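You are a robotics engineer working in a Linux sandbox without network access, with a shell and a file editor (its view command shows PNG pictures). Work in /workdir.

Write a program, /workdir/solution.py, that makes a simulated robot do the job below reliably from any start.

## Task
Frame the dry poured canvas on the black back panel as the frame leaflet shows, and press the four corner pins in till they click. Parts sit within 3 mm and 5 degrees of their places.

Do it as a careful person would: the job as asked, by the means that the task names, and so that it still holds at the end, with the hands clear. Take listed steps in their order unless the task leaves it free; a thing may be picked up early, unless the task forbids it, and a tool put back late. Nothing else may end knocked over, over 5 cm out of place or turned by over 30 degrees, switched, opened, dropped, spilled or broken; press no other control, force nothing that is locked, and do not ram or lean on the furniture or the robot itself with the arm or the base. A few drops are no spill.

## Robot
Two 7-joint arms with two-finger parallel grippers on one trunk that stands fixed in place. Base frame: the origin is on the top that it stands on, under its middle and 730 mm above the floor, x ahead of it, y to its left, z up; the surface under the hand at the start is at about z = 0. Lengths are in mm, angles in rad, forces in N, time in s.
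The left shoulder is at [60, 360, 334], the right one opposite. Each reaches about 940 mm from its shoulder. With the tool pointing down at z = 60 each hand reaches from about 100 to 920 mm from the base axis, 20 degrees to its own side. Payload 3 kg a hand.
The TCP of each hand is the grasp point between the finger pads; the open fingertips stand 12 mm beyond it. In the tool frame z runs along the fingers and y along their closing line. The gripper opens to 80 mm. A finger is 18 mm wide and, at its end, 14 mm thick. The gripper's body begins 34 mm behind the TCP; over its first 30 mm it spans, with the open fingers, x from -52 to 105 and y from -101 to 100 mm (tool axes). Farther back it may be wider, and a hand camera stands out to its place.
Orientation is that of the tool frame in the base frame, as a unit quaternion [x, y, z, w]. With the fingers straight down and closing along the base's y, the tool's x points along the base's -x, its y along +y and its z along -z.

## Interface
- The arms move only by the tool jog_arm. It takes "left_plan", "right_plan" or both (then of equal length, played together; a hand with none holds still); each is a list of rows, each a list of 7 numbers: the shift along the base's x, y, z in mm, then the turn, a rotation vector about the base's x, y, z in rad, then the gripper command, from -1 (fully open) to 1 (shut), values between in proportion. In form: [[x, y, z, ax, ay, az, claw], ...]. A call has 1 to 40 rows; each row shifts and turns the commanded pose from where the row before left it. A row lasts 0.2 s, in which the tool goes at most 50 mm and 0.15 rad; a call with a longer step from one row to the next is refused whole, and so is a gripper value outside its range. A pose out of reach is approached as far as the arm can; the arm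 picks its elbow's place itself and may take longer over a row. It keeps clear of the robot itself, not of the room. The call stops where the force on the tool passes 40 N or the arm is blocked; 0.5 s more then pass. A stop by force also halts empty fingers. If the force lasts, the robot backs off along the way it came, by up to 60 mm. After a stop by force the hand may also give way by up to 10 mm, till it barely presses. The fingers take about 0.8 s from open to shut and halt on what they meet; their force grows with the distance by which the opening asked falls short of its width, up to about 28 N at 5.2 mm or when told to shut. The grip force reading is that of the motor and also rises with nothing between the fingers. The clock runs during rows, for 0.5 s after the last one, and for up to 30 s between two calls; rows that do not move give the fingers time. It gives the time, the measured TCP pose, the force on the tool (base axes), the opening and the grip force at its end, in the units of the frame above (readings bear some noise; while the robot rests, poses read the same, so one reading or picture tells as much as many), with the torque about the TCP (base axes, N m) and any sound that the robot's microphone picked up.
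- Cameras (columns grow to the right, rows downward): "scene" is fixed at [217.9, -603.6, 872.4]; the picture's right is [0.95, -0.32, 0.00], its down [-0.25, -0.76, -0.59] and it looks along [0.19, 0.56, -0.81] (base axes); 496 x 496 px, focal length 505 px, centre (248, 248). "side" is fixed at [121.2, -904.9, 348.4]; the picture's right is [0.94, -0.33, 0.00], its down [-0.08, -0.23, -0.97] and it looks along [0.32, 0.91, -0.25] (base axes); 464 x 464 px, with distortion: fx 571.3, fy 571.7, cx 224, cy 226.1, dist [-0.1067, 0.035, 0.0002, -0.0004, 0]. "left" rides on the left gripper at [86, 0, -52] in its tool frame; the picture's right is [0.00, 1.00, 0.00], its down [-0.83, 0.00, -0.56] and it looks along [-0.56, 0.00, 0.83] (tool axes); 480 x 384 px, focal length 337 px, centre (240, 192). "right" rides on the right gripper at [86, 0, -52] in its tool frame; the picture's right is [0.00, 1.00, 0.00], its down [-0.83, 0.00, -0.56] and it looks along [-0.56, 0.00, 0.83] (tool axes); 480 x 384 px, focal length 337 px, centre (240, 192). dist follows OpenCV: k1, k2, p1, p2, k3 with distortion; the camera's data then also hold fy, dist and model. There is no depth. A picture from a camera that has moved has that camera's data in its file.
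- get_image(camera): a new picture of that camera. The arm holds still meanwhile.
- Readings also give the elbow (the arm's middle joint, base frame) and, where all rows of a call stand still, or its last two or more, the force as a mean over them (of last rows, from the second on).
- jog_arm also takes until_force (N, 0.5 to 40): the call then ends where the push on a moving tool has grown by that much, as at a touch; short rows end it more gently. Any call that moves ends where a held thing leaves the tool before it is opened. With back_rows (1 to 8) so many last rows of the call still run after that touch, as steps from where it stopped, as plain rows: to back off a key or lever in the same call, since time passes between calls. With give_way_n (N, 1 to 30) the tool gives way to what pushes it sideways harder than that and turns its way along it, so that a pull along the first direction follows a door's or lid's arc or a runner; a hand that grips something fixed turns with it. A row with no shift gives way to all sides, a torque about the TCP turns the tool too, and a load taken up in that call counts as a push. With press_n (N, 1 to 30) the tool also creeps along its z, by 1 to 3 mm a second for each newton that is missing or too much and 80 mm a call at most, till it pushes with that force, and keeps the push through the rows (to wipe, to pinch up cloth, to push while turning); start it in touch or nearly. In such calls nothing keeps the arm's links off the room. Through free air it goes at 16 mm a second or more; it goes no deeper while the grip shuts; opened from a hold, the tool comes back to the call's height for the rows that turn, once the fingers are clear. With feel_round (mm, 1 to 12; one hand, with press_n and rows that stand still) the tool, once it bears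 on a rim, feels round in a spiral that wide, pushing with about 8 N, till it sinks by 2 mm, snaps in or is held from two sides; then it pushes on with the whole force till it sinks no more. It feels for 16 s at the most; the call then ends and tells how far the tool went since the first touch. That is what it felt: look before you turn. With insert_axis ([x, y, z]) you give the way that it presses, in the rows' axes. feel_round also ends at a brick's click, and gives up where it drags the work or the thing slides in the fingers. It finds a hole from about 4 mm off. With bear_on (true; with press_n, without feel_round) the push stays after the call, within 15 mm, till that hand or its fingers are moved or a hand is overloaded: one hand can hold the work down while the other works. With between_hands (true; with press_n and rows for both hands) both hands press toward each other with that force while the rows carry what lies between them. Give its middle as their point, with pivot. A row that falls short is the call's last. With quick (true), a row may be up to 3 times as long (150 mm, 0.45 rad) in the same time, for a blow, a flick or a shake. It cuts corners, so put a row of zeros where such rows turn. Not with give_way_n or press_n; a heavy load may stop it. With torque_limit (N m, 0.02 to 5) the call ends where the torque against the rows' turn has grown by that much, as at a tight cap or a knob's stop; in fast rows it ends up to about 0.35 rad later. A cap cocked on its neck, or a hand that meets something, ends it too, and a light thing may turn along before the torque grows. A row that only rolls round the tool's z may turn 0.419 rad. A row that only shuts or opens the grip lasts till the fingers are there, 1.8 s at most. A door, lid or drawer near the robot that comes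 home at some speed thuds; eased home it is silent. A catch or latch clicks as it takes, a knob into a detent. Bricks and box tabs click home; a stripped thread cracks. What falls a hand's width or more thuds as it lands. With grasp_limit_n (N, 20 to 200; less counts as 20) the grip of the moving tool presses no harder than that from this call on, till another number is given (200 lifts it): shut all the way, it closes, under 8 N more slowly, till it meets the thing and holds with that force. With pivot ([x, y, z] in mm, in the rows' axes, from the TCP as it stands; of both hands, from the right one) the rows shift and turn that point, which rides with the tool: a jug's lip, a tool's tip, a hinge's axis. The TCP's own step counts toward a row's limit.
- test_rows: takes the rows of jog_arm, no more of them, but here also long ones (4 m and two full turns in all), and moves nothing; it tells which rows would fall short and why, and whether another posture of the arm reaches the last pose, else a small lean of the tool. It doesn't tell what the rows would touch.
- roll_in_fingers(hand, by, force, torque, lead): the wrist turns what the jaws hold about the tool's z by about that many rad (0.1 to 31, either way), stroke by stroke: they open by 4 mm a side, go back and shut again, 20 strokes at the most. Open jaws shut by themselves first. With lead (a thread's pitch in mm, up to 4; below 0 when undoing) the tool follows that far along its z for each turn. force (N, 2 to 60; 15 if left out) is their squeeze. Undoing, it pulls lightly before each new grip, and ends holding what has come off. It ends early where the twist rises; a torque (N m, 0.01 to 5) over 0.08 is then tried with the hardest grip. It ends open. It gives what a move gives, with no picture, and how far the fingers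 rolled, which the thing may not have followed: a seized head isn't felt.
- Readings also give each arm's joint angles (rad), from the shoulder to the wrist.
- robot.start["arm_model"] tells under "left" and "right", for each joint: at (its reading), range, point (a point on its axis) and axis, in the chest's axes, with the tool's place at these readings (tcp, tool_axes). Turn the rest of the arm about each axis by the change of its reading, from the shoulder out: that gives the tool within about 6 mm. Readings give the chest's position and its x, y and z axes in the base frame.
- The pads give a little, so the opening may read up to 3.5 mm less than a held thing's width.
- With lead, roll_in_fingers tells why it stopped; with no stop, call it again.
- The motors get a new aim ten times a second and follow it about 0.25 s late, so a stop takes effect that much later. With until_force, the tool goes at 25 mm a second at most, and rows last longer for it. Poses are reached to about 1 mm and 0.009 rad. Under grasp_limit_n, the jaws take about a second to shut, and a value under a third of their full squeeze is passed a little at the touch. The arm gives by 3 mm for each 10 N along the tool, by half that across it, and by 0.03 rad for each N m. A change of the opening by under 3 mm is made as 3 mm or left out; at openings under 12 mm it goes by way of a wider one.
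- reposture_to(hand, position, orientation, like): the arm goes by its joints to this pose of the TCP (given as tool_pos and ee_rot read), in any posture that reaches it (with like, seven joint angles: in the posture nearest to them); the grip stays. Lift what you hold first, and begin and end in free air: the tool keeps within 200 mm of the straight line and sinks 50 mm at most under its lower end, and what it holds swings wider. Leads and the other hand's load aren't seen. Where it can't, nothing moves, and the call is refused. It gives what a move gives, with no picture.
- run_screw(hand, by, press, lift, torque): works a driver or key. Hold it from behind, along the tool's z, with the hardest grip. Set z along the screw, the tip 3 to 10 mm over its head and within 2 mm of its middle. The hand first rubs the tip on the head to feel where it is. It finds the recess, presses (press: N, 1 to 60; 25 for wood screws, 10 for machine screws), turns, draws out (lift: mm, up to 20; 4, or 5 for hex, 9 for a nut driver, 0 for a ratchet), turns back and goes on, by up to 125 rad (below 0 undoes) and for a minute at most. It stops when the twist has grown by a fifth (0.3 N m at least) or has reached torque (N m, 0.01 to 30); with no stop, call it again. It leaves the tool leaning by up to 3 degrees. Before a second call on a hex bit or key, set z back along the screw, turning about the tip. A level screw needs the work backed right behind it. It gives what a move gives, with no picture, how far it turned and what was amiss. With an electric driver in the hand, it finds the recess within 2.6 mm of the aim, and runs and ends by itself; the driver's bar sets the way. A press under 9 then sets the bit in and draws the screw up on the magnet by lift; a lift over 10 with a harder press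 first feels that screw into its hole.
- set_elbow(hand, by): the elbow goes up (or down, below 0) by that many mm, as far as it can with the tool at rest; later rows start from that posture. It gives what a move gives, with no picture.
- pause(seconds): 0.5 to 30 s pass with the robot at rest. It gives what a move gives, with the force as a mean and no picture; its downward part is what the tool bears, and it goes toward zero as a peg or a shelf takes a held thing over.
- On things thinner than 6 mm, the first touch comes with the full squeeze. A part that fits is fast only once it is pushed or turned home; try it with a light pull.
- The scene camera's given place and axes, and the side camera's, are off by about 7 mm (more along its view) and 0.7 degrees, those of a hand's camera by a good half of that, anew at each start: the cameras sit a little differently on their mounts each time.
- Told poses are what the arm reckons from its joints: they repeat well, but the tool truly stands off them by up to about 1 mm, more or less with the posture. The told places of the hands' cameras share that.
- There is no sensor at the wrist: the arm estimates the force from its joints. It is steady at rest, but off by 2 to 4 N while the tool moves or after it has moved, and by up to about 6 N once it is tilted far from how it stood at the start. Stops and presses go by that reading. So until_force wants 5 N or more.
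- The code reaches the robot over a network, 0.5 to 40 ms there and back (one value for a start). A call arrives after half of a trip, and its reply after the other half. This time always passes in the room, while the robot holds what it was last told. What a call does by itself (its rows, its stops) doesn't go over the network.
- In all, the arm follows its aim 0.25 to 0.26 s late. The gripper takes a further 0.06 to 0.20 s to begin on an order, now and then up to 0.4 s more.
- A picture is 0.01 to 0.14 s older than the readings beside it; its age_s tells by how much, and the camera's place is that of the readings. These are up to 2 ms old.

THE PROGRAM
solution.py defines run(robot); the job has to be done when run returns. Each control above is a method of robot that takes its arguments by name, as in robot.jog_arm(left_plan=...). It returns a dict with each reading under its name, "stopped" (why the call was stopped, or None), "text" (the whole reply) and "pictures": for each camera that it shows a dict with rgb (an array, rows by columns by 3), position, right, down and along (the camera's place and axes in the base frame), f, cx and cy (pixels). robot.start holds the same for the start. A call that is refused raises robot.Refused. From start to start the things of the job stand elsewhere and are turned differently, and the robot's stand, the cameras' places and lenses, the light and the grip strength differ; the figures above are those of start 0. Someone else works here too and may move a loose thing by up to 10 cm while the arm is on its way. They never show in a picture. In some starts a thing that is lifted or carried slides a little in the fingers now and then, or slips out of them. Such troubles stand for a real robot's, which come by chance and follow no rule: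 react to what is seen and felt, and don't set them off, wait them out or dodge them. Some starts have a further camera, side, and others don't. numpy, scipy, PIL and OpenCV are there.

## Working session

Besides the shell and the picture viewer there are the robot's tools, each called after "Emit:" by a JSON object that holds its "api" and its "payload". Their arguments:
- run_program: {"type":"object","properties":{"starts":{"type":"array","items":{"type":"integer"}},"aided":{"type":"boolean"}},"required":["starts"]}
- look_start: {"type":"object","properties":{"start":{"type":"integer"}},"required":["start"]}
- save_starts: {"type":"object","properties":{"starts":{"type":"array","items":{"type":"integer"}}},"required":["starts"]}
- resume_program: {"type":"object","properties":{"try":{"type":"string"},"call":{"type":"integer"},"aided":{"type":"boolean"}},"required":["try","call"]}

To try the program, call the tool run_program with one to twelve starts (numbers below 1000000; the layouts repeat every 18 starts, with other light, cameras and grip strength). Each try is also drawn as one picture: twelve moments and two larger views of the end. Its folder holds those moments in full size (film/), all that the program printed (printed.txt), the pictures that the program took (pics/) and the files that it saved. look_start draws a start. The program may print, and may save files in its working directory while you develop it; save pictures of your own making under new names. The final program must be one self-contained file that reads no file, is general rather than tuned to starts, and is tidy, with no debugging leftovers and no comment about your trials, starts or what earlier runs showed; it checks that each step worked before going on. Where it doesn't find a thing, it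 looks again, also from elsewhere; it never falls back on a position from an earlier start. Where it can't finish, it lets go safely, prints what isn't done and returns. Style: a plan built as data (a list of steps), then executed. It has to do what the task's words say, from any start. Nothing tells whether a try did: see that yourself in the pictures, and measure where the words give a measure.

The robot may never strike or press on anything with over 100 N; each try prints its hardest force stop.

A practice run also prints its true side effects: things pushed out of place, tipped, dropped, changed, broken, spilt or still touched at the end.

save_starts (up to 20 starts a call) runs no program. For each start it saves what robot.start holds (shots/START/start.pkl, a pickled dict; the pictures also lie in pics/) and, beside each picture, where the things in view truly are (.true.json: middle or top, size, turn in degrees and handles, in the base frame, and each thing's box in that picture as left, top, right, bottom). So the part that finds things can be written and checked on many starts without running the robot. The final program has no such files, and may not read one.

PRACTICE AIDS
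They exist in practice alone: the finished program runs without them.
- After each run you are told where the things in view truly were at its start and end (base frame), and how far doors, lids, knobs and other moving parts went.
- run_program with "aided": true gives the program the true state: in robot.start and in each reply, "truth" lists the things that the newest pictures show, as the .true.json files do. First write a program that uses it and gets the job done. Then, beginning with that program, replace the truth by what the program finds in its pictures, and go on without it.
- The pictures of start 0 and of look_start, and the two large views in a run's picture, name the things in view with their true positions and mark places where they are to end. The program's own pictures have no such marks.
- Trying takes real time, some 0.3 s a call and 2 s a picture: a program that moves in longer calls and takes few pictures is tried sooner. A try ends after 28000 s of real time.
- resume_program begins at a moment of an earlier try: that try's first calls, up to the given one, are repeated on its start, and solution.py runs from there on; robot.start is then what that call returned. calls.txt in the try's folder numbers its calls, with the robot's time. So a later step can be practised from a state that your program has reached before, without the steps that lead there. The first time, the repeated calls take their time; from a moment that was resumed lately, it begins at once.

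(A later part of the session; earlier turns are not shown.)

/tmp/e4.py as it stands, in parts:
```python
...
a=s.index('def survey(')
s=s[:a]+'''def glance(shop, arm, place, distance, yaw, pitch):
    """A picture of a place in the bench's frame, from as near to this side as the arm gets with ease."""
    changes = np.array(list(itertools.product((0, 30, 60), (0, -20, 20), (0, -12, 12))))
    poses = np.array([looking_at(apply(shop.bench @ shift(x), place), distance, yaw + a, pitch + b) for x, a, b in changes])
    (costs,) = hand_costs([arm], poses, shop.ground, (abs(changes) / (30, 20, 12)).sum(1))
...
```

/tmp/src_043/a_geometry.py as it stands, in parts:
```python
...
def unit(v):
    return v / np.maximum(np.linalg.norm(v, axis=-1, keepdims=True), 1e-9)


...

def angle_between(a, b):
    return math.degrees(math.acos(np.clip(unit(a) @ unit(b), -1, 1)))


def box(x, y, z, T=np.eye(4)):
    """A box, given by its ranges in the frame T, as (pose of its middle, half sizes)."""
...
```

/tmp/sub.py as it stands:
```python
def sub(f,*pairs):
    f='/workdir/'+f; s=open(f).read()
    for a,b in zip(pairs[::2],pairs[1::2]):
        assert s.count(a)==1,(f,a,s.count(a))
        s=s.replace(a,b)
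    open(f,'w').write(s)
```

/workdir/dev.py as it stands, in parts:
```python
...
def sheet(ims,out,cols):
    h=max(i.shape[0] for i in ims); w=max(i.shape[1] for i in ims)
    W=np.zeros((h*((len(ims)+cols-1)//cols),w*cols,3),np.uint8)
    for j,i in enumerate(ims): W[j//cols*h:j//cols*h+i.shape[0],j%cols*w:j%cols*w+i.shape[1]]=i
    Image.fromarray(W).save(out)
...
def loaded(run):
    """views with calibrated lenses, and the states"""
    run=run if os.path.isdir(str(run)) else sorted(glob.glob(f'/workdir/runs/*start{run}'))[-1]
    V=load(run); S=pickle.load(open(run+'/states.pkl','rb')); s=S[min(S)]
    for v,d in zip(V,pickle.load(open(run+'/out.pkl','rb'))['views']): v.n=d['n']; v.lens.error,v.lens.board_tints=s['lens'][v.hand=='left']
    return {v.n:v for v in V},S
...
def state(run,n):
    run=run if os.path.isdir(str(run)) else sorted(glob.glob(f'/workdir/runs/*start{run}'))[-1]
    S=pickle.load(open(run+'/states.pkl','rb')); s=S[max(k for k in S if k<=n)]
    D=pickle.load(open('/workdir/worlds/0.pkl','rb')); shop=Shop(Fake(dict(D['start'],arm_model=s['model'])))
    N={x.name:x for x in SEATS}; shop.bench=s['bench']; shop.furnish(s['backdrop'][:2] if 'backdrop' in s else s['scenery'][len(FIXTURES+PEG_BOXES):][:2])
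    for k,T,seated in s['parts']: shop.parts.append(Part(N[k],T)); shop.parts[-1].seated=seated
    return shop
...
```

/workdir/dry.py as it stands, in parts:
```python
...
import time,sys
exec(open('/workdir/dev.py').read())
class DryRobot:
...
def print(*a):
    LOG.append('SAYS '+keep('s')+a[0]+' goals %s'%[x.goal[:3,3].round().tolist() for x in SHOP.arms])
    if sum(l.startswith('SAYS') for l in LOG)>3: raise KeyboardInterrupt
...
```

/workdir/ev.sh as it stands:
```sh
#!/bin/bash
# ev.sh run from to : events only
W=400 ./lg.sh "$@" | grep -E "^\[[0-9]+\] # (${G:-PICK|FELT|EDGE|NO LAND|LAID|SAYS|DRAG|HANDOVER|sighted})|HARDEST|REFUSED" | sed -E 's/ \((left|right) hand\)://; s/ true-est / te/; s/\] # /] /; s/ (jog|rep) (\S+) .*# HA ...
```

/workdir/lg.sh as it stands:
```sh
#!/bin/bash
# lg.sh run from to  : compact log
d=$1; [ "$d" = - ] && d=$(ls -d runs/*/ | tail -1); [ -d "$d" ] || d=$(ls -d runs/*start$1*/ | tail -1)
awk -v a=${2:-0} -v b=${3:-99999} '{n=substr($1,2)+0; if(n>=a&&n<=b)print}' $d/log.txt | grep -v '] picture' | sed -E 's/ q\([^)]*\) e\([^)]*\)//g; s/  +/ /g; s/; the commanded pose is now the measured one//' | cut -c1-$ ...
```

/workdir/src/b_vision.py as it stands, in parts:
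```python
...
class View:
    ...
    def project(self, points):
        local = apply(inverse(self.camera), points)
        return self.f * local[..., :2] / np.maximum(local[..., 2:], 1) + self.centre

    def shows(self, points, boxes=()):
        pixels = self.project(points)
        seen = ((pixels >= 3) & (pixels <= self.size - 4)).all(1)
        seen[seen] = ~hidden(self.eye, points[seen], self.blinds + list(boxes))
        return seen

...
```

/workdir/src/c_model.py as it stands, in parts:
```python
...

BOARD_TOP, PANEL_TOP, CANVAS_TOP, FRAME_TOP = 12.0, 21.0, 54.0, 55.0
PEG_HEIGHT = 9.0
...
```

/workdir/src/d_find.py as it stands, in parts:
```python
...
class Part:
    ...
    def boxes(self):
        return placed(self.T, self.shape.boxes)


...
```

```bash
cd /workdir; grep -n 'angle_between\|CANVAS_TOP' dev.py dry.py exp/*.py | head -3; cat > /tmp/t/e2.py <<'EOF'
from sub import sub
sub('src/a_geometry.py','''def angle_between(a, b):
    return math.degrees(math.acos(np.clip(unit(a) @ unit(b), -1, 1)))


''','')
sub('src/c_model.py','BOARD_TOP, PANEL_TOP, CANVAS_TOP, FRAME_TOP = 12.0, 21.0, 54.0, 55.0','BOARD_TOP, PANEL_TOP, FRAME_TOP = 12.0, 21.0, 55.0')
EOF
./py /tmp/t/e2.py; ./mk.sh; python3 -c "exec(open('solution.py').read())"
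```

```text
(no output)
```

Emit:
{"api": "run_program", "payload": {"starts": [419,423,426,428,429,430], "aided": true}}

```text
start 419: the program ran to its end; ended at 1645 s after 1126 calls; force stops 0; side effects: none; picture: runs/045_start419/film.png
truly, at the start (base frame, mm): canvas spacer middle [293.0, -332.0, 25.0], turned -90.0 degrees; canvas spacer middle [271.0, -185.0, 25.0], turned 179.0 degrees; dry poured canvas middle [413.0, -332.0, 51.0], turned -90.0 degrees; lower frame rail middle [238.0, 136.0, 29.0], turned 169.0 degrees; upper frame rail middle [258.0, 74.0, 29.0], turned 179.0 degrees; lower frame rail middle [392.0, 226.0, 29.0], turned -3.0 degrees; upper frame rail middle [303.0, 287.0, 29.0], turned -6.0 degrees; corner pin middle [209.0, 20.0, 15.0], turned 154.0 degrees; corner pin middle [232.0, -215.0, 17.0], turned 85.0 degrees; corner pin middle [185.0, -353.0, 5.0], turned 163.0 degrees; corner pin middle [478.0, -17.0, 21.0], turned 41.0 degrees; frame leaflet middle [630.0, -40.0, 133.0], turned -88.0 degrees; folded purple paint shirt middle [339.0, -557.0, 31.0], turned -89.0 degrees; folded teal paint shirt middle [338.0, -565.0, 10.0], turned -91.0 degrees
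truly, at the end (base frame, mm): canvas spacer middle [315.0, -51.0, 34.0], turned -90.0 degrees; canvas spacer middle [393.0, -51.0, 34.0], turned -90.0 degrees; dry poured canvas middle [356.0, -51.0, 46.0], turned -90.0 degrees; lower frame rail middle [444.0, -51.0, 38.0], turned 90.0 degrees; upper frame rail middle [354.0, -141.0, 38.0], turned 0.0 degrees; lower frame rail middle [264.0, -51.0, 38.0], turned -90.0 degrees; upper frame rail middle [353.0, 39.0, 38.0], turned 180.0 degrees; corner pin middle [508.0, 46.0, 25.0], turned 126.0 degrees; corner pin middle [444.0, -141.0, 40.0], turned 60.0 degrees; corner pin middle [264.0, 39.0, 40.0], turned 60.0 degrees; corner pin middle [444.0, 39.0, 40.0], turned 91.0 degrees
Giving up: the pin is nowhere to be seen. Not done: press the four corner pins in; check the finished frame; take the hands clear.

start 423: the program ran to its end; ended at 955 s after 699 calls; force stops 0; side effects: none; picture: runs/045_start423/film.png
truly, at the start (base frame, mm): canvas spacer middle [258.0, -243.0, 25.0], turned 30.0 degrees; canvas spacer middle [225.0, -72.0, 25.0], turned 89.0 degrees; dry poured canvas middle [413.0, -232.0, 51.0], turned -90.0 degrees; lower frame rail middle [399.0, 218.0, 29.0], turned -2.0 degrees; upper frame rail middle [353.0, 271.0, 29.0], turned 0.0 degrees; lower frame rail middle [353.0, 329.0, 29.0], turned 0.0 degrees; upper frame rail middle [353.0, 387.0, 29.0], turned 0.0 degrees; corner pin middle [216.0, -307.0, 17.0], turned 101.0 degrees; corner pin middle [220.0, 148.0, 17.0], turned -99.0 degrees; corner pin middle [474.0, -98.0, 17.0], turned 80.0 degrees; corner pin middle [375.0, -338.0, 12.0], turned -93.0 degrees; frame leaflet middle [638.0, 135.0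, 133.0], turned -91.0 degrees; folded purple paint shirt middle [339.0, -457.0, 31.0], turned -89.0 degrees; folded teal paint shirt middle [338.0, -465.0, 10.0], turned -91.0 degrees; yellow paint shirt middle [369.0, 571.0, 36.0], its own corners (two of the hem, then the upper outer ends) [[373.0, 492.0, 5.0], [365.0, 564.0, 5.0], [467.0, 620.0, 5.0], [292.0, 516.0, 5.0]], the middle of its top edge [392.0, 655.0, 9.0], 20% lying open; back panel middle [353.0, 48.0, 21.0], turned -90.0 degrees
truly, at the end (base frame, mm): canvas spacer middle [391.0, 48.0, 34.0], turned -90.0 degrees; canvas spacer middle [313.0, 48.0, 34.0], turned 91.0 degrees; dry poured canvas middle [352.0, 48.0, 46.0], turned -89.0 degrees; lower frame rail middle [442.0, 48.0, 38.0], turned 90.0 degrees; upper frame rail middle [353.0, 138.0, 38.0], turned 0.0 degrees; lower frame rail middle [262.0, 48.0, 38.0], turned -90.0 degrees; upper frame rail middle [352.0, -42.0, 38.0], turned 0.0 degrees; corner pin middle [442.0, 137.0, 40.0], turned 61.0 degrees; corner pin middle [442.0, -43.0, 39.0], turned -75.0 degrees; corner pin middle [262.0, 138.0, 40.0], turned 44.0 degrees; corner pin middle [262.0, -42.0, 40.0], turned -61.0 degrees
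The canvas is framed.

start 426: the program ran to its end; ended at 1047 s after 778 calls; force stops 1, the hardest at 40 N; side effects: none; picture: runs/045_start426/film.png
truly, at the start (base frame, mm): canvas spacer middle [525.0, -186.0, 10.0], turned 87.0 degrees; canvas spacer middle [192.0, -160.0, 21.0], turned 73.0 degrees; dry poured canvas middle [413.0, -182.0, 51.0], turned -90.0 degrees; lower frame rail middle [298.0, 254.0, 29.0], turned 17.0 degrees; upper frame rail middle [353.0, 321.0, 29.0], turned 0.0 degrees; lower frame rail middle [353.0, 379.0, 29.0], turned 0.0 degrees; upper frame rail middle [290.0, 448.0, 29.0], turned -169.0 degrees; corner pin middle [276.0, -279.0, 17.0], turned -104.0 degrees; corner pin middle [396.0, -28.0, 17.0], turned -67.0 degrees; corner pin middle [343.0, -33.0, 17.0], turned -90.0 degrees; corner pin middle [511.0, 37.0, 12.0], turned 28.0 degrees; frame leaflet middle [650.0, 74.0, 133.0], turned -91.0 degrees; back panel middle [353.0, 98.0, 21.0], turned -90.0 degrees; framing board middle [353.0, 98.0, 28.0], turned -90.0 degrees; folded purple paint shirt middle [339.0, -407.0, 31.0], turned -89.0 degrees; yellow paint shirt middle [369.0, 621.0, 36.0], its own corners (two of the hem, then the upper outer ends) [[373.0, 542.0, 5.0], [365.0, 614.0, 5.0], [467.0, 670.0, 5.0], [292.0, 566.0, 5.0]], the middle of its top edge [392.0, 705.0, 9.0], 20% lying open
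truly, at the end (base frame, mm): canvas spacer middle [391.0, 98.0, 34.0], turned 90.0 degrees; canvas spacer middle [313.0, 98.0, 34.0], turned 91.0 degrees; dry poured canvas middle [352.0, 97.0, 46.0], turned -90.0 degrees; lower frame rail middle [262.0, 98.0, 38.0], turned -90.0 degrees; upper frame rail middle [353.0, 8.0, 38.0], turned 0.0 degrees; lower frame rail middle [442.0, 98.0, 38.0], turned 90.0 degrees; upper frame rail middle [352.0, 188.0, 38.0], turned -180.0 degrees; corner pin middle [262.0, 8.0, 40.0], turned -89.0 degrees; corner pin middle [442.0, 188.0, 40.0], turned -74.0 degrees; corner pin middle [262.0, 188.0, 39.0], turned -163.0 degrees; corner pin middle [442.0, 8.0, 40.0], turned 91.0 degrees
The canvas is framed.

start 428: the program ran to its end; ended at 993 s after 731 calls; force stops 0; side effects: none; picture: runs/045_start428/film.png
truly, at the start (base frame, mm): canvas spacer middle [293.0, -232.0, 25.0], turned -90.0 degrees; canvas spacer middle [238.0, -232.0, 25.0], turned -90.0 degrees; dry poured canvas middle [413.0, -232.0, 51.0], turned -90.0 degrees; lower frame rail middle [353.0, 213.0, 29.0], turned 0.0 degrees; upper frame rail middle [353.0, 271.0, 29.0], turned 0.0 degrees; lower frame rail middle [353.0, 329.0, 29.0], turned 0.0 degrees; upper frame rail middle [335.0, 393.0, 29.0], turned -170.0 degrees; corner pin middle [330.0, -76.0, 17.0], turned -51.0 degrees; corner pin middle [504.0, 83.0, 12.0], turned 0.0 degrees; corner pin middle [288.0, -78.0, 17.0], turned 10.0 degrees; corner pin middle [498.0, 35.0, 15.0], turned 53.0 degrees; frame leaflet middle [651.0, 20.0, 133.0], turned -90.0 degrees; yellow paint shirt middle [369.0, 571.0, 36.0], its own corners (two of the hem, then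 the upper outer ends) [[373.0, 492.0, 5.0], [365.0, 564.0, 5.0], [467.0, 620.0, 5.0], [292.0, 516.0, 5.0]], the middle of its top edge [392.0, 655.0, 9.0], 20% lying open; laundry tray middle [378.0, 568.0, 25.0], turned 0.0 degrees; framing board middle [353.0, 48.0, 28.0], turned -90.0 degrees; back panel middle [353.0, 48.0, 21.0], turned -90.0 degrees
truly, at the end (base frame, mm): canvas spacer middle [391.0, 47.0, 34.0], turned -90.0 degrees; canvas spacer middle [313.0, 48.0, 34.0], turned -90.0 degrees; dry poured canvas middle [352.0, 47.0, 46.0], turned -90.0 degrees; lower frame rail middle [442.0, 47.0, 38.0], turned 90.0 degrees; upper frame rail middle [353.0, 138.0, 38.0], turned 0.0 degrees; lower frame rail middle [262.0, 48.0, 38.0], turned -91.0 degrees; upper frame rail middle [352.0, -42.0, 38.0], turned 180.0 degrees; corner pin middle [262.0, -42.0, 40.0], turned -89.0 degrees; corner pin middle [442.0, -42.0, 40.0], turned 60.0 degrees; corner pin middle [442.0, 138.0, 40.0], turned 74.0 degrees; corner pin middle [262.0, 138.0, 39.0], turned -14.0 degrees
Giving up: the lower rail does not look seated. Not done: check the finished frame; take the hands clear.

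start 429: the program ran to its end; ended at 2332 s after 1680 calls; force stops 0; side effects: ff pin0 is still touched; picture: runs/045_start429/film.png
truly, at the start (base frame, mm): canvas spacer middle [293.0, -332.0, 25.0], turned -90.0 degrees; canvas spacer middle [238.0, -332.0, 25.0], turned -90.0 degrees; dry poured canvas middle [413.0, -332.0, 51.0], turned -90.0 degrees; lower frame rail middle [373.0, 122.0, 29.0], turned -1.0 degrees; upper frame rail middle [353.0, 171.0, 29.0], turned 0.0 degrees; lower frame rail middle [353.0, 229.0, 29.0], turned 0.0 degrees; upper frame rail middle [353.0, 287.0, 29.0], turned 0.0 degrees; corner pin middle [273.0, -438.0, 12.0], turned -88.0 degrees; corner pin middle [223.0, -172.0, 17.0], turned 148.0 degrees; corner pin middle [170.0, -319.0, 5.0], turned -17.0 degrees; corner pin middle [489.0, -87.0, 17.0], turned -26.0 degrees; frame leaflet middle [611.0, -137.0, 133.0], turned -90.0 degrees; back panel middle [353.0, -52.0, 21.0], turned -90.0 degrees; framing board middle [353.0, -52.0, 28.0], turned -90.0 degrees; folded purple paint shirt middle [339.0, -557.0, 31.0], turned -89.0 degrees; folded teal paint shirt middle [338.0, -565.0, 10.0], turned -91.0 degrees
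truly, at the end (base frame, mm): canvas spacer middle [379.0, -56.0, 34.0], turned -92.0 degrees; canvas spacer middle [301.0, -54.0, 34.0], turned 89.0 degrees; dry poured canvas middle [339.0, -55.0, 46.0], turned -91.0 degrees; lower frame rail middle [430.0, -58.0, 38.0], turned 88.0 degrees; upper frame rail middle [343.0, 35.0, 38.0], turned -2.0 degrees; lower frame rail middle [250.0, -53.0, 38.0], turned 88.0 degrees; upper frame rail middle [337.0, -145.0, 38.0], turned 178.0 degrees; corner pin middle [267.0, -143.0, 94.0], turned 105.0 degrees; corner pin middle [253.0, 38.0, 40.0], turned 44.0 degrees; corner pin middle [427.0, -148.0, 40.0], turned -152.0 degrees; corner pin middle [433.0, 32.0, 40.0], turned -46.0 degrees; framing board middle [340.0, -55.0, 28.0], turned -91.0 degrees; back panel middle [340.0, -55.0, 21.0], turned -92.0 degrees; frame leaflet middle [611.0, -137.0, 133.0], turned -90.0 degrees; folded purple paint shirt middle [339.0, -557.0, 31.0], turned -89.0 degrees; folded teal paint shirt middle [338.0, -565.0, 10.0], turned -91.0 degrees
dev: too many troubles

start 430: the program ran to its end; ended at 1474 s after 1028 calls; force stops 0; side effects: none; picture: runs/045_start430/film.png
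truly, at the start (base frame, mm): canvas spacer middle [293.0, -232.0, 25.0], turned -90.0 degrees; canvas spacer middle [218.0, -217.0, 25.0], turned 88.0 degrees; dry poured canvas middle [413.0, -232.0, 51.0], turned -90.0 degrees; lower frame rail middle [336.0, 183.0, 29.0], turned -3.0 degrees; upper frame rail middle [375.0, 279.0, 29.0], turned 175.0 degrees; lower frame rail middle [353.0, 329.0, 29.0], turned 0.0 degrees; upper frame rail middle [443.0, 413.0, 29.0], turned -175.0 degrees; corner pin middle [496.0, -129.0, 17.0], turned 18.0 degrees; corner pin middle [287.0, -337.0, 12.0], turned -92.0 degrees; corner pin middle [229.0, 121.0, 17.0], turned 94.0 degrees; corner pin middle [509.0, 13.0, 12.0], turned -27.0 degrees; frame leaflet middle [647.0, 48.0, 133.0], turned -90.0 degrees; back panel middle [353.0, 48.0, 21.0], turned -90.0 degrees; framing board middle [353.0, 48.0, 28.0], turned -90.0 degrees; folded purple paint shirt middle [339.0, -457.0, 31.0], turned -89.0 degrees
truly, at the end (base frame, mm): canvas spacer middle [392.0, 47.0, 34.0], turned -91.0 degrees; canvas spacer middle [314.0, 49.0, 34.0], turned 89.0 degrees; dry poured canvas middle [352.0, 48.0, 46.0], turned -91.0 degrees; lower frame rail middle [443.0, 47.0, 38.0], turned 89.0 degrees; upper frame rail middle [351.0, -42.0, 38.0], turned -1.0 degrees; lower frame rail middle [263.0, 50.0, 38.0], turned -91.0 degrees; upper frame rail middle [355.0, 139.0, 38.0], turned 179.0 degrees; corner pin middle [441.0, -43.0, 40.0], turned 53.0 degrees; corner pin middle [444.0, 137.0, 40.0], turned 23.0 degrees; corner pin middle [265.0, 140.0, 40.0], turned 39.0 degrees; corner pin middle [261.0, -40.0, 39.0], turned -90.0 degrees
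The canvas is framed.
```

```bash
cd /workdir; G='SAYS|DRAG|NO LAND|END|FELT.*False|EDGE None|PICK|LAID|sighted|WAIT|STATE' W=150 ./ev.sh 419 | sed -n '12,200p' | grep -v 'REFUSED' | cut -c1-140
```

```text
[64] STATE spacer cpu 47 real 143
[74] PICK spacer [ -59.5 -280.2 24.2] L1.1(o0/p0 k0 d0.1)
[106] STATE spacer cpu 52 real 187
[114] STATE spacer cpu 54 real 192
[123] PICK spacer [ -81.4 -133.2 24.4] L1.3(o-40/p-10 k0 d0.4)
[145] STATE spacer cpu 56 real 212
[153] STATE canvas cpu 58 real 218
[191] STATE canvas cpu 61 real 255
[200] STATE cpu 64 real 262
[208] WAIT None
[209] PICK pin [-144.4 71.2 15. ] L5.1(l0f k0 d4.0)
[231] LAID [120.1 174.5 16.5]
[243] WAIT None
[244] PICK pin [124.6 35.8 21. ] R5.6(l0 k10 d4.0)
[265] LAID [ 30.2 200. 18.1]
[277] WAIT None
[278] PICK pin [-121. -162.8 17.6] L6.6(l0E k0 d4.0)
[293] SAYS Trying again: the left arm stopped short (stopped the held thing left the tool).
[304] WAIT None
[304] DRAG sweep [-168. -300.6 5.4]
[310] DRAG stroke right way [ 0. 150.] ends [[347.0, -391.0, 45.0], [152.0, -391.0, 0.0]]
[319] PICK lower rail [ 38.8 278.4 29.1] R1.6(o40/p-40 k0 d4.0)
[353] LAID [ 39.4 279.6 30.3]
[367] sighted pin 0.79 [-154.1 -196.1 4.6] up 0.15
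[367] DRAG swept True
[381] WAIT None
[382] DRAG sweep [-154. -196.5 5.3]
[382] DRAG swept False
[384] DRAG slide shove pin [-154. -196.5 5.3] [-15. 42.] left [-157.7 -201.4 13.3] z [-0.3 0. -0.9] y [0. 1. 0.]
[403] sighted pin 0.79 [-158. -175.4 5.3] up 0.13
[412] WAIT None
[413] DRAG sweep [-158.3 -175.2 5.2]
[413] DRAG swept False
[413] DRAG no shove
[413] PICK pin [-158.3 -175.2 5.2] L10.6(l0E k10 d4.0)
[437] SAYS Trying again: the left arm stopped short (stopped in row 18 the held thing left the tool).
[454] sighted pin 0.78 [-120.8 -215.2 17.4] up 0.10
[466] sighted pin 0.82 [ 61.1 160.6 17.6] up 0.10
[476] WAIT pin [ 61.1 159.7 17.1] L4.4(l12 k0 d4.0)
[485] WAIT None
[486] PICK pin [-121.1 -215.8 17.2] L5.4(l12f k0 d4.0)
[509] LAID [ 60. 224.7 17.5]
[509] STATE lower rail cpu 143 real 563
[522] PICK lower rail [-115.1 188.4 29. ] R1.4(o-42/p0 k0 d0.3)
[546] STATE lower rail cpu 153 real 608
[554] STATE lower rail cpu 155 real 613
[563] PICK lower rail [ 38.2 280.3 29. ] R1.5(o-27/p-10 k0 d0.3)
[587] STATE lower rail cpu 160 real 657
[595] STATE upper rail cpu 162 real 665
[604] PICK upper rail [-95.1 125.9 28.6] R1.3(o27/p10 k0 d0.4)
[634] STATE upper rail cpu 176 real 736
[642] STATE upper rail cpu 178 real 741
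[651] PICK upper rail [-50.2 339.8 28.8] R1.8(o-42/p0 k0 d0.4)
[678] STATE upper rail cpu 184 real 810
[686] STATE pin cpu 186 real 818
[695] PICK pin [119.5 174.9 17.6] R1.6(l39 k0 d0.2)
[708] SAYS Trying again: the right arm stopped short (stopped the held thing left the tool).
[710] STATE pin cpu 197 real 850
[718] sighted pin 0.93 [154. 93.2 13.9] up -0.25
[731] PICK pin [ 61.2 225.4 17.3] L2.2(l32 k0 d1.2)
[754] STATE pin cpu 211 real 904
[764] STATE pin cpu 212 real 916
[773] PICK pin [ 31.6 199.8 17.3] L1.3(l45 k0 d0.2)
[796] STATE pin cpu 219 real 952
[804] STATE pin cpu 219 real 961
[817] PICK pin [ 60.9 160.6 17. ] R4.6(l0f k0 d4.0)
[840] LAID [ 89.7 199.9 17.7]
[840] STATE pin cpu 228 real 993
[848] PICK pin [ 90.9 201.7 17.5] R1.5(l39 k0 d0.2)
[872] STATE pin cpu 236 real 1028
[880] STATE pin cpu 237 real 1040
[895] PICK pin [154.2 93.3 13.1] L8.7(l-18s k10 d4.0)
[906] SAYS Trying again: the left arm stopped short (stopped in row 4 the held thing left the tool).
[908] STATE pin cpu 242 real 1063
[918] sighted pin 0.51 [158.8 80.7 12.7] up -0.25
[930] sighted pin 0.32 [106.2 60.6 39.7] up 0.68
[978] sighted pin 0.58 [161.1 114.6 11.2] up -0.17
[1065] sighted pin 0.53 [156.7 79.8 5.2] up 0.12
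[1118] sighted pin 0.50 [158.9 79.5 9. ] up -0.08
[1123] SAYS Giving up: the pin is nowhere to be seen. Not done: press the four corner pins in; check the finished frame; take the hands clea
[1123] END cpu 361 real 1312
```

```bash
cd /workdir; ./lg.sh 419 694 719 | grep -v 'test ' | cut -c1-210; ./lg.sh 419 880 931 | grep -v 'test \|pass_to' | cut -c1-210; sed -n 12,60p dev.py | cut -c1-220
```

```text
[694] # inspect pin 0.83 [-0. 0.5 0.3 -1.9 0.3 0.2] true-est [-0.2 0.1 0.4] tilt 83 at [119.5 174.9 17.6] misfit 111.1
[695] # PICK pin [119.5 174.9 17.6] R1.6(l39 k0 d0.2)
[696] jog take/set_gap t=962 R3 p(436.4 116.7 102.7) F(-2.2 -0.7 3.5) w30.6 
[697] rep take/pass_to/swing t=966 R0 p(453.6 140.5 60.9) F(-0.9 -0.1 2.0) w30.6 
[698] jog take/pass_to t=967 R1 p(453.8 140.0 59.7) F(-1.2 -1.1 2.0) w30.6 
[699] # last_look pin 0.86 [ 0. 0.4 0.3 -0.3 0. -0. ] true-est [0.2 0.1 0.4] tilt 83
[700] jog take t=968 R2 p(453.0 139.7 44.0) F(-1.9 -0.7 2.4) w30.6 
[701] jog take/touch {'until_force': 8} t=970 R6 p(452.6 140.2 28.8) F(-2.5 -1.7 3.6) w30.6 
[702] jog take/set_gap t=971 R3 p(452.6 140.3 28.9) F(-2.4 -1.6 4.0) w13.3 
[703] jog take/touch {'until_force': 18} t=972 R4 p(453.2 140.4 40.5) F(-2.9 0.0 0.5) w13.3 
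[704] jog take t=974 R4 p(452.6 140.3 65.1) F(-1.7 0.7 0.5) w13.3 
[705] # look_at_load pin 0.75 [ 0. 0.3 -0.3 -0.7 0.1 0. ] true-est [ 0.5 -0.3 -0.9] tilt 83
[707] jog seat/pass_to t=976 R4 p(452.9 139.6 115.2) F(-2.3 0.5 1.0) w13.3 
[708] rep seat/pass_to/swing t=978 R0 p(454.4 12.8 116.1) F(-0.2 0.0 0.8) w0.0 stopped (right hand): the held thing left the tool
[708] # SAYS Trying again: the right arm stopped short (stopped (right hand): the held thing left the tool).
[709] jog recover/set_gap t=979 R3 p(454.3 12.9 115.4) F(-0.8 -0.5 1.9) w8.0 
[710] jog recover t=980 R3 p(454.4 12.7 135.4) F(-2.0 -0.7 -0.3) w8.0 
[710] # STATE pin cpu 197 real 850
[712] rep search/two_views/pass_to/swing t=984 R0 p(451.9 -55.7 205.2) F(-1.8 0.7 0.1) w8.0 
[713] jog search/two_views/pass_to t=985 R1 p(451.2 -55.4 206.3) F(-1.7 0.3 1.5) w80.0 
[716] rep search/two_views/pass_to/swing t=989 R0 p(458.6 -2.7 212.4) F(-0.8 -1.6 0.9) w80.0 
[717] jog search/two_views/pass_to t=990 R1 p(458.8 -2.9 213.3) F(-1.7 -0.5 1.6) w80.0 
[718] # sighted pin 0.93 [154. 93.2 13.9] up -0.25
[719] rep inspect/close_views/two_views/make_way/park/pass_to/swing t=999 R0 p(550.1 -162.8 403.4) F(-2.2 -0.4 0.1) w80.0 
[880] jog press_pin t=1236 R5 p(441.8 -142.7 120.5) F(-2.3 0.0 2.5) w0.0 
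[880] # STATE pin cpu 237 real 1040
[894] # inspect pin 0.76 [ 0.7 0.2 0.3 0.4 -0.4 0.1] true-est [ 0.1 -0.3 -0.1] tilt 104 at [154.2 93.3 13.1] misfit 103.7
[895] # PICK pin [154.2 93.3 13.1] L8.7(l-18s k10 d4.0)
[896] jog take/set_gap t=1258 L3 p(496.5 25.8 100.6) F(-1.5 -1.4 -2.1) w17.1 
[901] # last_look pin 0.59 [-0. 0.6 -1.4 -0.8 -0. -0. ] true-est [ 1.1 -1.3 -0.4] tilt 104
[902] jog take t=1266 L2 p(504.3 43.9 35.5) F(0.3 -1.6 1.1) w17.1 
[903] jog take/touch {'until_force': 8} t=1267 L4 p(503.9 43.7 26.3) F(-1.3 -2.1 0.6) w17.1 
[904] jog take/set_gap t=1268 L3 p(503.9 43.8 26.5) F(-1.5 -1.8 1.8) w4.6 
[905] jog take/touch {'until_force': 18} t=1270 L4 p(503.8 43.7 38.6) F(-0.2 -1.7 -0.9) w4.6 
[906] jog take t=1271 L4 p(503.8 44.0 63.3) F(0.5 -2.7 -1.2) w0.0 stopped in row 4 (left hand): the held thing left the tool
[906] # SAYS Trying again: the left arm stopped short (stopped in row 4 (left hand): the held thing left the tool).
[907] jog recover/set_gap t=1272 L3 p(503.8 44.0 63.3) F(0.6 -2.7 -1.1) w8.0 
[908] jog recover t=1274 L3 p(503.6 44.1 83.2) F(-0.3 -1.4 0.2) w8.0 
[908] # STATE pin cpu 242 real 1063
[918] # sighted pin 0.51 [158.8 80.7 12.7] up -0.25
[930] # sighted pin 0.32 [106.2 60.6 39.7] up 0.68
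    if crop is not None:
        c=np.concatenate(allp); c=(c.min(0)+c.max(0))/2*scale if len(c) else view.centre*scale
        im=cv2.getRectSubPix(im,crop,tuple(map(float,c)))
    return im[::-1,::-1]
def sheet(ims,out,cols):
    h=max(i.shape[0] for i in ims); w=max(i.shape[1] for i in ims)
    W=np.zeros((h*((len(ims)+cols-1)//cols),w*cols,3),np.uint8)
    for j,i in enumerate(ims): W[j//cols*h:j//cols*h+i.shape[0],j%cols*w:j%cols*w+i.shape[1]]=i
    Image.fromarray(W).save(out)
def load(run):
    D=pickle.load(open(run+'/out.pkl','rb')); V=[]; L={'left':Lens(),'right':Lens()}
    for v in D['views']:
        h=v['hand']; s=v['state']; T=pose(Rotation.from_quat(s[h+'_ee_rot']).as_matrix(),s[h+'_tool_pos'])
        w=View(v['pic'],L[h],finger_blinds(T,s[h+'_gripper_width'])); w.tool=T; w.tag=v['tag']; w.truth=v['truth']; w.state=s; w.hand=h; V.append(w)
    return V
def truths(V):
    return list({(t['name'],*t['centre']):t for v in V for t in v.truth}.values())
NAMES={'spacer':'canvas spacer','lower rail':'lower frame rail','upper rail':'upper frame rail','pin':'corner pin','canvas':'dry poured canvas'}
class Fake:
    def __init__(s,start): s.start=start
def world(n):
    D=pickle.load(open(f'/workdir/worlds/{n}.pkl','rb')); shop=Shop(Fake(D['start'])); shop.bench=D['bench']; shop.furnish(placed(D['leaflet'],LEAFLET.boxes))
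    S={s.name:s for s in SEATS}; shop.parts=[Part(S[k],T) for k,T in D['parts']]; return shop
def loaded(run):
    """views with calibrated lenses, and the states"""
    run=run if os.path.isdir(str(run)) else sorted(glob.glob(f'/workdir/runs/*start{run}'))[-1]
    V=load(run); S=pickle.load(open(run+'/states.pkl','rb')); s=S[min(S)]
    for v,d in zip(V,pickle.load(open(run+'/out.pkl','rb'))['views']): v.n=d['n']; v.lens.error,v.lens.board_tints=s['lens'][v.hand=='left']
    return {v.n:v for v in V},S
def deg(T): return untwist(T)*[1,1,1,57.3,57.3,57.3]
def state(run,n):
    run=run if os.path.isdir(str(run)) else sorted(glob.glob(f'/workdir/runs/*start{run}'))[-1]
    S=pickle.load(open(run+'/states.pkl','rb')); s=S[max(k for k in S if k<=n)]
    D=pickle.load(open('/workdir/worlds/0.pkl','rb')); shop=Shop(Fake(dict(D['start'],arm_model=s['model'])))
    N={x.name:x for x in SEATS}; shop.bench=s['bench']; shop.furnish(s['backdrop'][:2] if 'backdrop' in s else s['scenery'][len(FIXTURES+PEG_BOXES):][:2])
    for k,T,seated in s['parts']: shop.parts.append(Part(N[k],T)); shop.parts[-1].seated=seated
    return shop
def desc(p):
    G=p.square; skew=math.degrees(np.linalg.norm(step_between(G,p.grip)[3:]))
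    if p.part.shape is PIN: d='l%d%s'%(round(math.degrees(math.asin(-G[2,2]))),'' if G[2,0]<1e-6 else 'f')+('E' if abs(G[2,1])>.5 else 's' if apply(G,(0,0,8))[2]<12 else '')
    else: d='o%d/p%d'%(apply(G,(0,0,12))[0],round(math.degrees(math.asin(G[0,2]))))
    return '%s%.1f(%s k%d d%.1f)'%(p.arm.name[0].upper(),p.cost,d,round(skew),p.detour)
```

```bash
cd /workdir; cat > /tmp/t/v1.py <<'EOF'
exec(open('/workdir/dev.py').read())
V,S=loaded(419); shop=state(419,908)
print(shop.bench[:3,3], [ (b[0][:3,3].round(),b[1]) for b in shop.backdrop[:2]])
ims=[]
for n in sorted(V):
    if n>=890:
        v=V[n]; t=[t for t in v.truth if t['name']=='corner pin' and t['centre'][0]>480]
        if t and n<1000 or t and n>1060:
            p=np.array(t[0]['centre'],float); px=v.project(p[None])[0]
            if (px>10).all() and (px<v.size-10).all():
                print(n,v.tag[-30:],{k:t[0][k] for k in t[0] if k not in('name','box')},round(math.dist(v.eye,p)),v.shows(p[None],shop.scenery+shop.boxes()))
                im=cv2.getRectSubPix(v.rgb.astype(np.uint8),(130,130),tuple(map(float,px))); im=cv2.resize(im,None,fx=2,fy=2,interpolation=cv2.INTER_CUBIC)[::-1,::-1].copy(); cv2.putText(im,str(n),(3,15),0,.5,(255,0,0),1); ims.append(im)
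sheet(ims[:15],'/workdir/v/a.png',5)
EOF
rm -f v/a.png; ./py /tmp/t/v1.py | cut -c1-220
```

```text
[352.6 -51.9  -0. ] [(array([609., -40., 134.]), array([151. , 210. ,   2.8])), (array([703., -38., 133.]), array([ 24. , 210. , 132.5]))]
894 inspect/close_views/two_views {'centre': [507.0, 41.0, 13.0], 'size': [15.0, 15.0, 49.0], 'yaw': 79.0, 'tilt': 104, 'foot_top_z': [-3.0, 29.0]} 172 [ True]
901 take/last_look {'centre': [507.0, 41.0, 13.0], 'size': [15.0, 15.0, 49.0], 'yaw': 79.0, 'tilt': 104, 'foot_top_z': [-3.0, 29.0]} 126 [ True]
914 search/two_views {'centre': [508.0, 46.0, 25.0], 'size': [15.0, 15.0, 49.0], 'yaw': 126.0, 'tilt': 180, 'foot_top_z': [0.0, 49.0]} 267 [ True]
918 search/two_views {'centre': [508.0, 46.0, 25.0], 'size': [15.0, 15.0, 49.0], 'yaw': 126.0, 'tilt': 180, 'foot_top_z': [0.0, 49.0]} 266 [ True]
926 search/two_views {'centre': [508.0, 46.0, 25.0], 'size': [15.0, 15.0, 49.0], 'yaw': 126.0, 'tilt': 180, 'foot_top_z': [0.0, 49.0]} 421 [False]
945 search/two_views {'centre': [508.0, 46.0, 25.0], 'size': [15.0, 15.0, 49.0], 'yaw': 126.0, 'tilt': 180, 'foot_top_z': [0.0, 49.0]} 389 [ True]
974 search/two_views {'centre': [508.0, 46.0, 25.0], 'size': [15.0, 15.0, 49.0], 'yaw': 126.0, 'tilt': 180, 'foot_top_z': [0.0, 49.0]} 323 [ True]
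978 search/two_views {'centre': [508.0, 46.0, 25.0], 'size': [15.0, 15.0, 49.0], 'yaw': 126.0, 'tilt': 180, 'foot_top_z': [0.0, 49.0]} 360 [ True]
1061 search/two_views {'centre': [508.0, 46.0, 25.0], 'size': [15.0, 15.0, 49.0], 'yaw': 126.0, 'tilt': 180, 'foot_top_z': [0.0, 49.0]} 299 [ True]
1065 search/two_views {'centre': [508.0, 46.0, 25.0], 'size': [15.0, 15.0, 49.0], 'yaw': 126.0, 'tilt': 180, 'foot_top_z': [0.0, 49.0]} 253 [ True]
1114 search/two_views {'centre': [508.0, 46.0, 25.0], 'size': [15.0, 15.0, 49.0], 'yaw': 126.0, 'tilt': 180, 'foot_top_z': [0.0, 49.0]} 294 [ True]
1118 search/two_views {'centre': [508.0, 46.0, 25.0], 'size': [15.0, 15.0, 49.0], 'yaw': 126.0, 'tilt': 180, 'foot_top_z': [0.0, 49.0]} 318 [ True]
```

View /workdir/v/a.png

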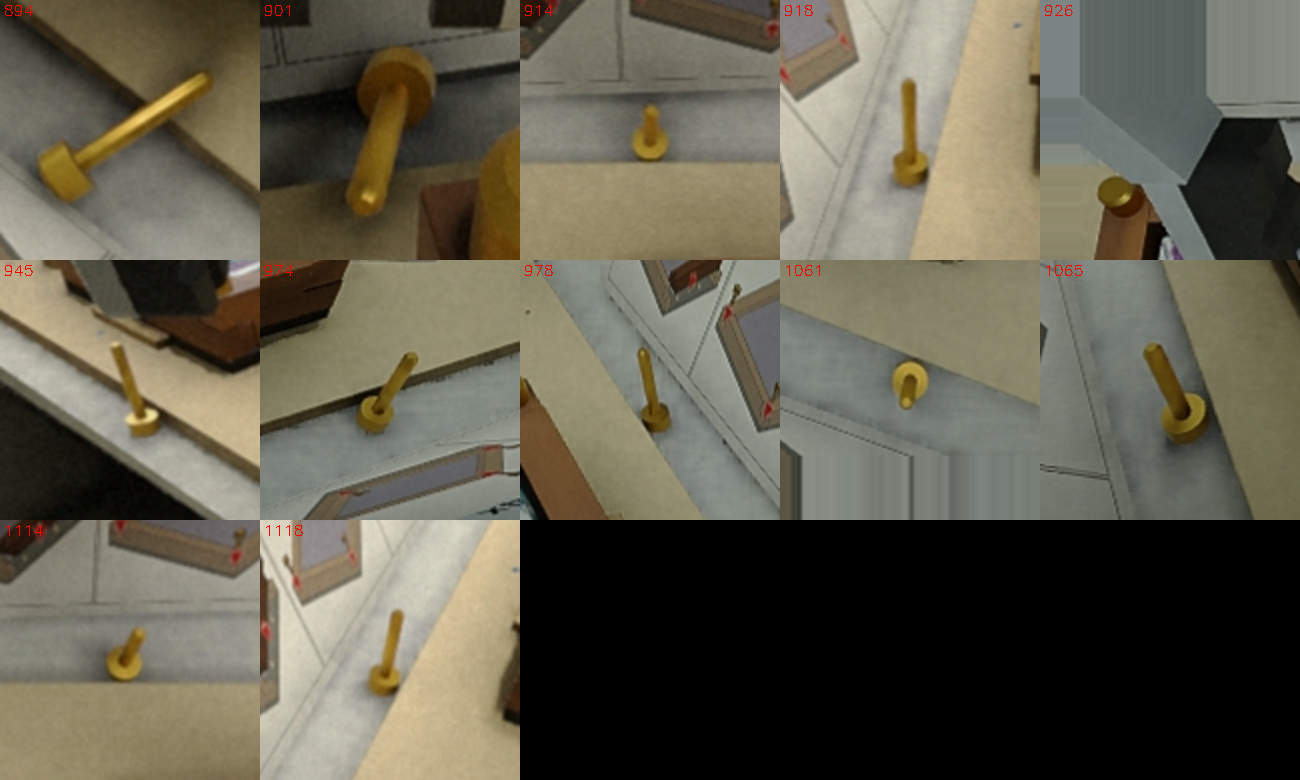

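```bash
cd /workdir; G='looks_seated|SAYS' W=150 ./ev.sh 428 | grep -v REFUSED;  G='SAYS|DRAG|NO LAND|END|FELT.*False|EDGE None|PICK|LAID|sighted|WAIT|STATE' W=190 ./ev.sh 429 200 | grep -v 'REFUSED' | cut -c1-170
```

```text
[726] looks_seated canvas 0.80 [-2.3 -0.8 -1.3 -1. -0.4 -0.3] te[0.8 1.1 1.8] tilt 0
[726] looks_seated upper rail 0.90 [-0.7 0.3 -2.8 0.1 0.1 -0.1] te[0.8 1.8 2.8] tilt 0
[726] looks_seated upper rail 0.73 [ 0.1 -1.8 -1.5 -2. -0.1 0.2] te[0. 3. 1.5] tilt 0
[726] looks_seated lower rail 0.80 [ 1.2 0. -2.7 -0.2 -0.1 -1.1] te[0.6 2.6 2.7] tilt 0
[726] looks_seated lower rail 0.74 [-1.9 0.3 -1.4 0.1 0.4 -0.3] te[-0.5 1. 1.4] tilt 0
[726] looks_seated pin 0.71 [-0.9 -2.4 -0.2 0. 0.1 0. ] te[-0.9 1.8 0.2] tilt 0
[726] looks_seated pin 0.60 [ 0.2 -2.2 -0.9 0.2 0. 0. ] te[-1.3 1.6 1.3] tilt 0
[726] looks_seated pin 0.82 [-2.5 -1.9 -2.6 0.2 -0.3 0. ] te[0.7 2. 2.8] tilt 0
[726] looks_seated pin 0.72 [-0.9 -1.6 -3.9 0.2 -0.1 0. ] te[-0.1 1.7 2.9] tilt 0
[730] SAYS Giving up: the lower rail does not look seated. Not done: check the finished frame; take the hands clear.
[207] WAIT None
[208] PICK pin [-130.1 -118.9 17.1] R5.6(l-23fs k0 d4.0)
[233] SAYS Trying again: the right arm stopped short (stopped the held thing left the tool).
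[248] WAIT None
[249] PICK pin [135.5 -35.8 17.5] L5.6(l0E k0 d4.0)
[269] SAYS Trying again: the left arm stopped short (stopped in row 2 the held thing left the tool).
[282] WAIT pin [ -81.4 -385.6 11.8] L8.1(l32 k0 d1.2)
[295] WAIT None
[295] DRAG sweep [-183.7 -266.7 5.1]
[301] DRAG stroke left way [ 19. 113.] ends [[335.0, -390.0, 62.0], [148.0, -357.0, 0.0]]
[310] PICK lower rail [ 20.6 173.6 28.7] L1.8(o56/p-25 k0 d4.0)
[339] LAID [ 21.2 172.9 30. ]
[348] sighted pin 0.92 [-170.8 -161.6 5.6] up 0.12
[348] sighted pin 0.75 [ -66.2 -273.1 17.5] up 0.12
[348] DRAG swept True
[358] WAIT pin [ -66.9 -273.3 17.8] L3.9(l39 k0 d0.3)
[370] WAIT None
[371] PICK pin [-170.8 -161.6 5.2] L7.9(l0E k0 d4.0)
[412] LAID [-210. 100.1 4.2]
[426] sighted pin 0.68 [ -71.9 -383.3 19.9] up 0.47
[434] SAYS Trying again: the pin is not where it was.
[454] sighted pin 0.80 [-49.3 18.2 59.9] up 0.10
[463] WAIT pin [-49.2 18.2 59.5] R1.0(l39 k0 d0.2)
[463] STATE lower rail cpu 140 real 535
[471] PICK pin [-49.1 18.8 59.5] R4.2(l12 k0 d4.0)
[495] LAID [ 60. -350.2 17.4]
[495] STATE lower rail cpu 149 real 568
[508] PICK lower rail [ 0.6 281.4 28.9] R1.5(o-27/p-10 k0 d0.3)
[534] STATE lower rail cpu 158 real 606
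[542] STATE lower rail cpu 159 real 612
[552] PICK lower rail [ 19.8 171.1 28.9] R2.3(o-24/p0 k0 d0.5)
[576] STATE lower rail cpu 165 real 645
[584] STATE upper rail cpu 167 real 650
[597] PICK upper rail [ 0.6 223. 28.8] L1.1(o-27/p-15 k0 d0.3)
[624] STATE upper rail cpu 179 real 716
[632] STATE upper rail cpu 181 real 722
[641] PICK upper rail [ 1. 338.3 28.6] L1.7(o38/p-10 k0 d0.8)
[654] SAYS Trying again: the left arm stopped short (stopped the held thing left the tool).
[654] STATE upper rail cpu 187 real 743
[662] sighted upper rail 0.96 [ 44. 268.2 29. ] up 1.00
[671] PICK upper rail [ 43.9 268.1 28.7] L1.5(o-27/p-10 k0 d0.8)
[699] STATE upper rail cpu 198 real 819
[707] STATE pin cpu 201 real 827
[720] PICK pin [ 60.7 -350.4 17.3] R2.7(l32 k0 d1.1)
[750] STATE pin cpu 215 real 894
[758] STATE pin cpu 216 real 904
[771] PICK pin [ -66.5 -273.6 17.6] L3.9(l39 k0 d0.3)
[798] STATE pin cpu 224 real 942
[806] STATE pin cpu 225 real 954
[820] PICK pin [-210. 100.5 5.3] R4.4(l45 k0 d0.2)
[846] STATE pin cpu 231 real 992
[855] STATE pin cpu 232 real 1005
[868] DRAG sweep [ -81.5 -385.7 11.9]
[868] DRAG swept False
[870] DRAG slide shove pin [ -81.5 -385.7 11.9] [ 8. 44.] left [ -97.8 -396.3 17.6] z [-0.1 -0.3 -0.9] y [-1. 0.2 0. ]
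[889] sighted pin 0.88 [ -78.3 -352.3 17.1] up 0.12
[889] STATE pin cpu 245 real 1044
[897] PICK pin [ -78.2 -352.2 17.5] L6.9(l0E k0 d4.0)
[914] SAYS Trying again: the left arm stopped short (stopped the held thing left the tool).
[914] STATE pin cpu 259 real 1076
[925] sighted pin 0.85 [114.1 -95.1 17.8] up 0.11
[933] DRAG sweep [114. -95. 17.6]
[933] DRAG swept False
[933] DRAG no shove
[933] PICK pin [114. -95. 17.6] R12.3(l7fs k50 d4.0)
[959] LAID [ -0.3 200.1 17.9]
[959] STATE pin cpu 272 real 1122
[973] PICK pin [ 1.8 202.3 17.5] L1.4(l39 k0 d0.5)
[1014] FELT pin False [39.7, 39.8, 39.7, 39.8, 39.7, 39.8, 39.7, 39.4, 39.5, 39.4, 39.5, 39.5] end [ 1.8 -4.8 39.5] depth 30.0
[1045] FELT pin False [39.9, 39.8, 40.0, 39.9, 40.0, 39.8, 39.7, 39.6, 39.8, 39.8, 39.7, 39.8] end [ 2. -5.2 39.8] depth 30.0
[1047] SAYS Trying again: the pin does not go into its seat.
[1066] LAID [-90. 200.5 18.7]
[1066] STATE pin cpu 285 real 1248
[1082] PICK pin [-90.6 201.7 17.1] L3.0(l52 k0 d1.5)
[1123] FELT pin False [39.8, 40.1, 39.9, 39.9, 39.9, 40.0, 39.9, 39.9, 39.9, 40.0, 40.2, 39.7] end [ 2.8 4.6 39.7] depth 30.0
[1155] FELT pin False [40.1, 39.9, 39.9, 39.8, 40.1, 39.8, 39.8, 39.9, 39.8, 39.8, 39.9, 39.9] end [ 5.7 3.2 39.9] depth 30.0
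[1157] SAYS Trying again: the pin does not go into its seat.
[1175] LAID [ -0. 174.5 16.8]
[1175] STATE pin cpu 299 real 1371
[1191] PICK pin [ 0.2 174.8 17.2] L3.1(l52 k0 d1.5)
[1234] FELT pin False [40.0, 40.0, 40.1, 39.7, 39.9, 40.0, 40.0, 40.0, 40.1, 40.1, 40.0, 39.8] end [ 1.6 4.9 39.8] depth 30.0
[1265] FELT pin False [40.6, 40.6, 40.5, 40.5, 40.5, 40.4, 40.4, 40.5, 40.5, 40.3, 40.5, 40.4] end [ 2. 5.1 40.4] depth 30.0
[1267] SAYS Trying again: the pin does not go into its seat.
[1287] LAID [-89.7 199.3 17.1]
[1287] STATE pin cpu 314 real 1494
[1300] PICK pin [-89.6 199.8 17.2] R3.0(l52 k0 d0.7)
[1343] FELT pin False [39.6, 39.6, 39.6, 39.4, 39.5, 39.4, 39.5, 39.4, 39.3, 39.4, 39.3, 39.4] end [-2.3 5.6 39.4] depth 30.0
[1374] FELT pin False [39.6, 39.6, 39.6, 39.4, 39.6, 40.7, 40.9, 40.9, 40.8, 41.0, 40.7, 40.8] end [-2.4 5.5 40.8] depth 30.0
[1376] SAYS Trying again: the pin does not go into its seat.
[1394] LAID [120.1 175. 17.2]
[1394] STATE pin cpu 328 real 1612
[1402] PICK pin [120.1 174.8 17.1] R3.0(l52 k0 d1.2)
[1443] FELT pin False [39.5, 39.5, 39.5, 39.7, 39.2, 39.5, 39.4, 39.5, 39.4, 39.2, 39.3, 39.4] end [ 4.6 4.1 39.4] depth 30.0
[1481] FELT pin False [39.4, 39.4, 39.4, 39.3, 39.3, 39.3, 39.3, 39.1, 39.4, 39.3, 39.0, 38.9] end [ 6. 3. 38.9] depth 30.0
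[1483] SAYS Trying again: the pin does not go into its seat.
[1503] LAID [-30.1 175.2 16.9]
[1503] STATE pin cpu 341 real 1734
[1519] PICK pin [-29.3 175.5 17.2] R3.0(l52 k0 d1.2)
[1528] SAYS Trying again: the right arm stopped short (stopped in row 4 the held thing left the tool).
[1530] STATE pin cpu 346 real 1759
[1544] sighted pin 0.83 [ -8.5 146.2 17.9] up 0.10
[1557] PICK pin [ -8.2 146.8 17.7] R5.2(l12f k0 d4.0)
[1587] LAID [ 90.7 200.3 18.2]
[1587] STATE pin cpu 362 real 1808
[1602] PICK pin [ 91.1 197.6 17.2] L2.7(l52 k0 d1.6)
[1644] FELT pin False [40.0, 40.2, 40.0, 40.1, 39.8, 39.9, 39.5, 39.8, 39.9, 39.8, 39.7, 40.0] end [ 5.8 -0.3 40. ] depth 30.0
[1675] FELT pin False [40.0, 40.0, 40.2, 39.9, 40.0, 40.0, 40.0, 39.9, 40.0, 39.9, 40.0, 39.9] end [ 5.5 -1.4 39.9] depth 30.0
[1677] SAYS Trying again: the pin does not go into its seat.
[1677] END cpu 368 real 1908
```

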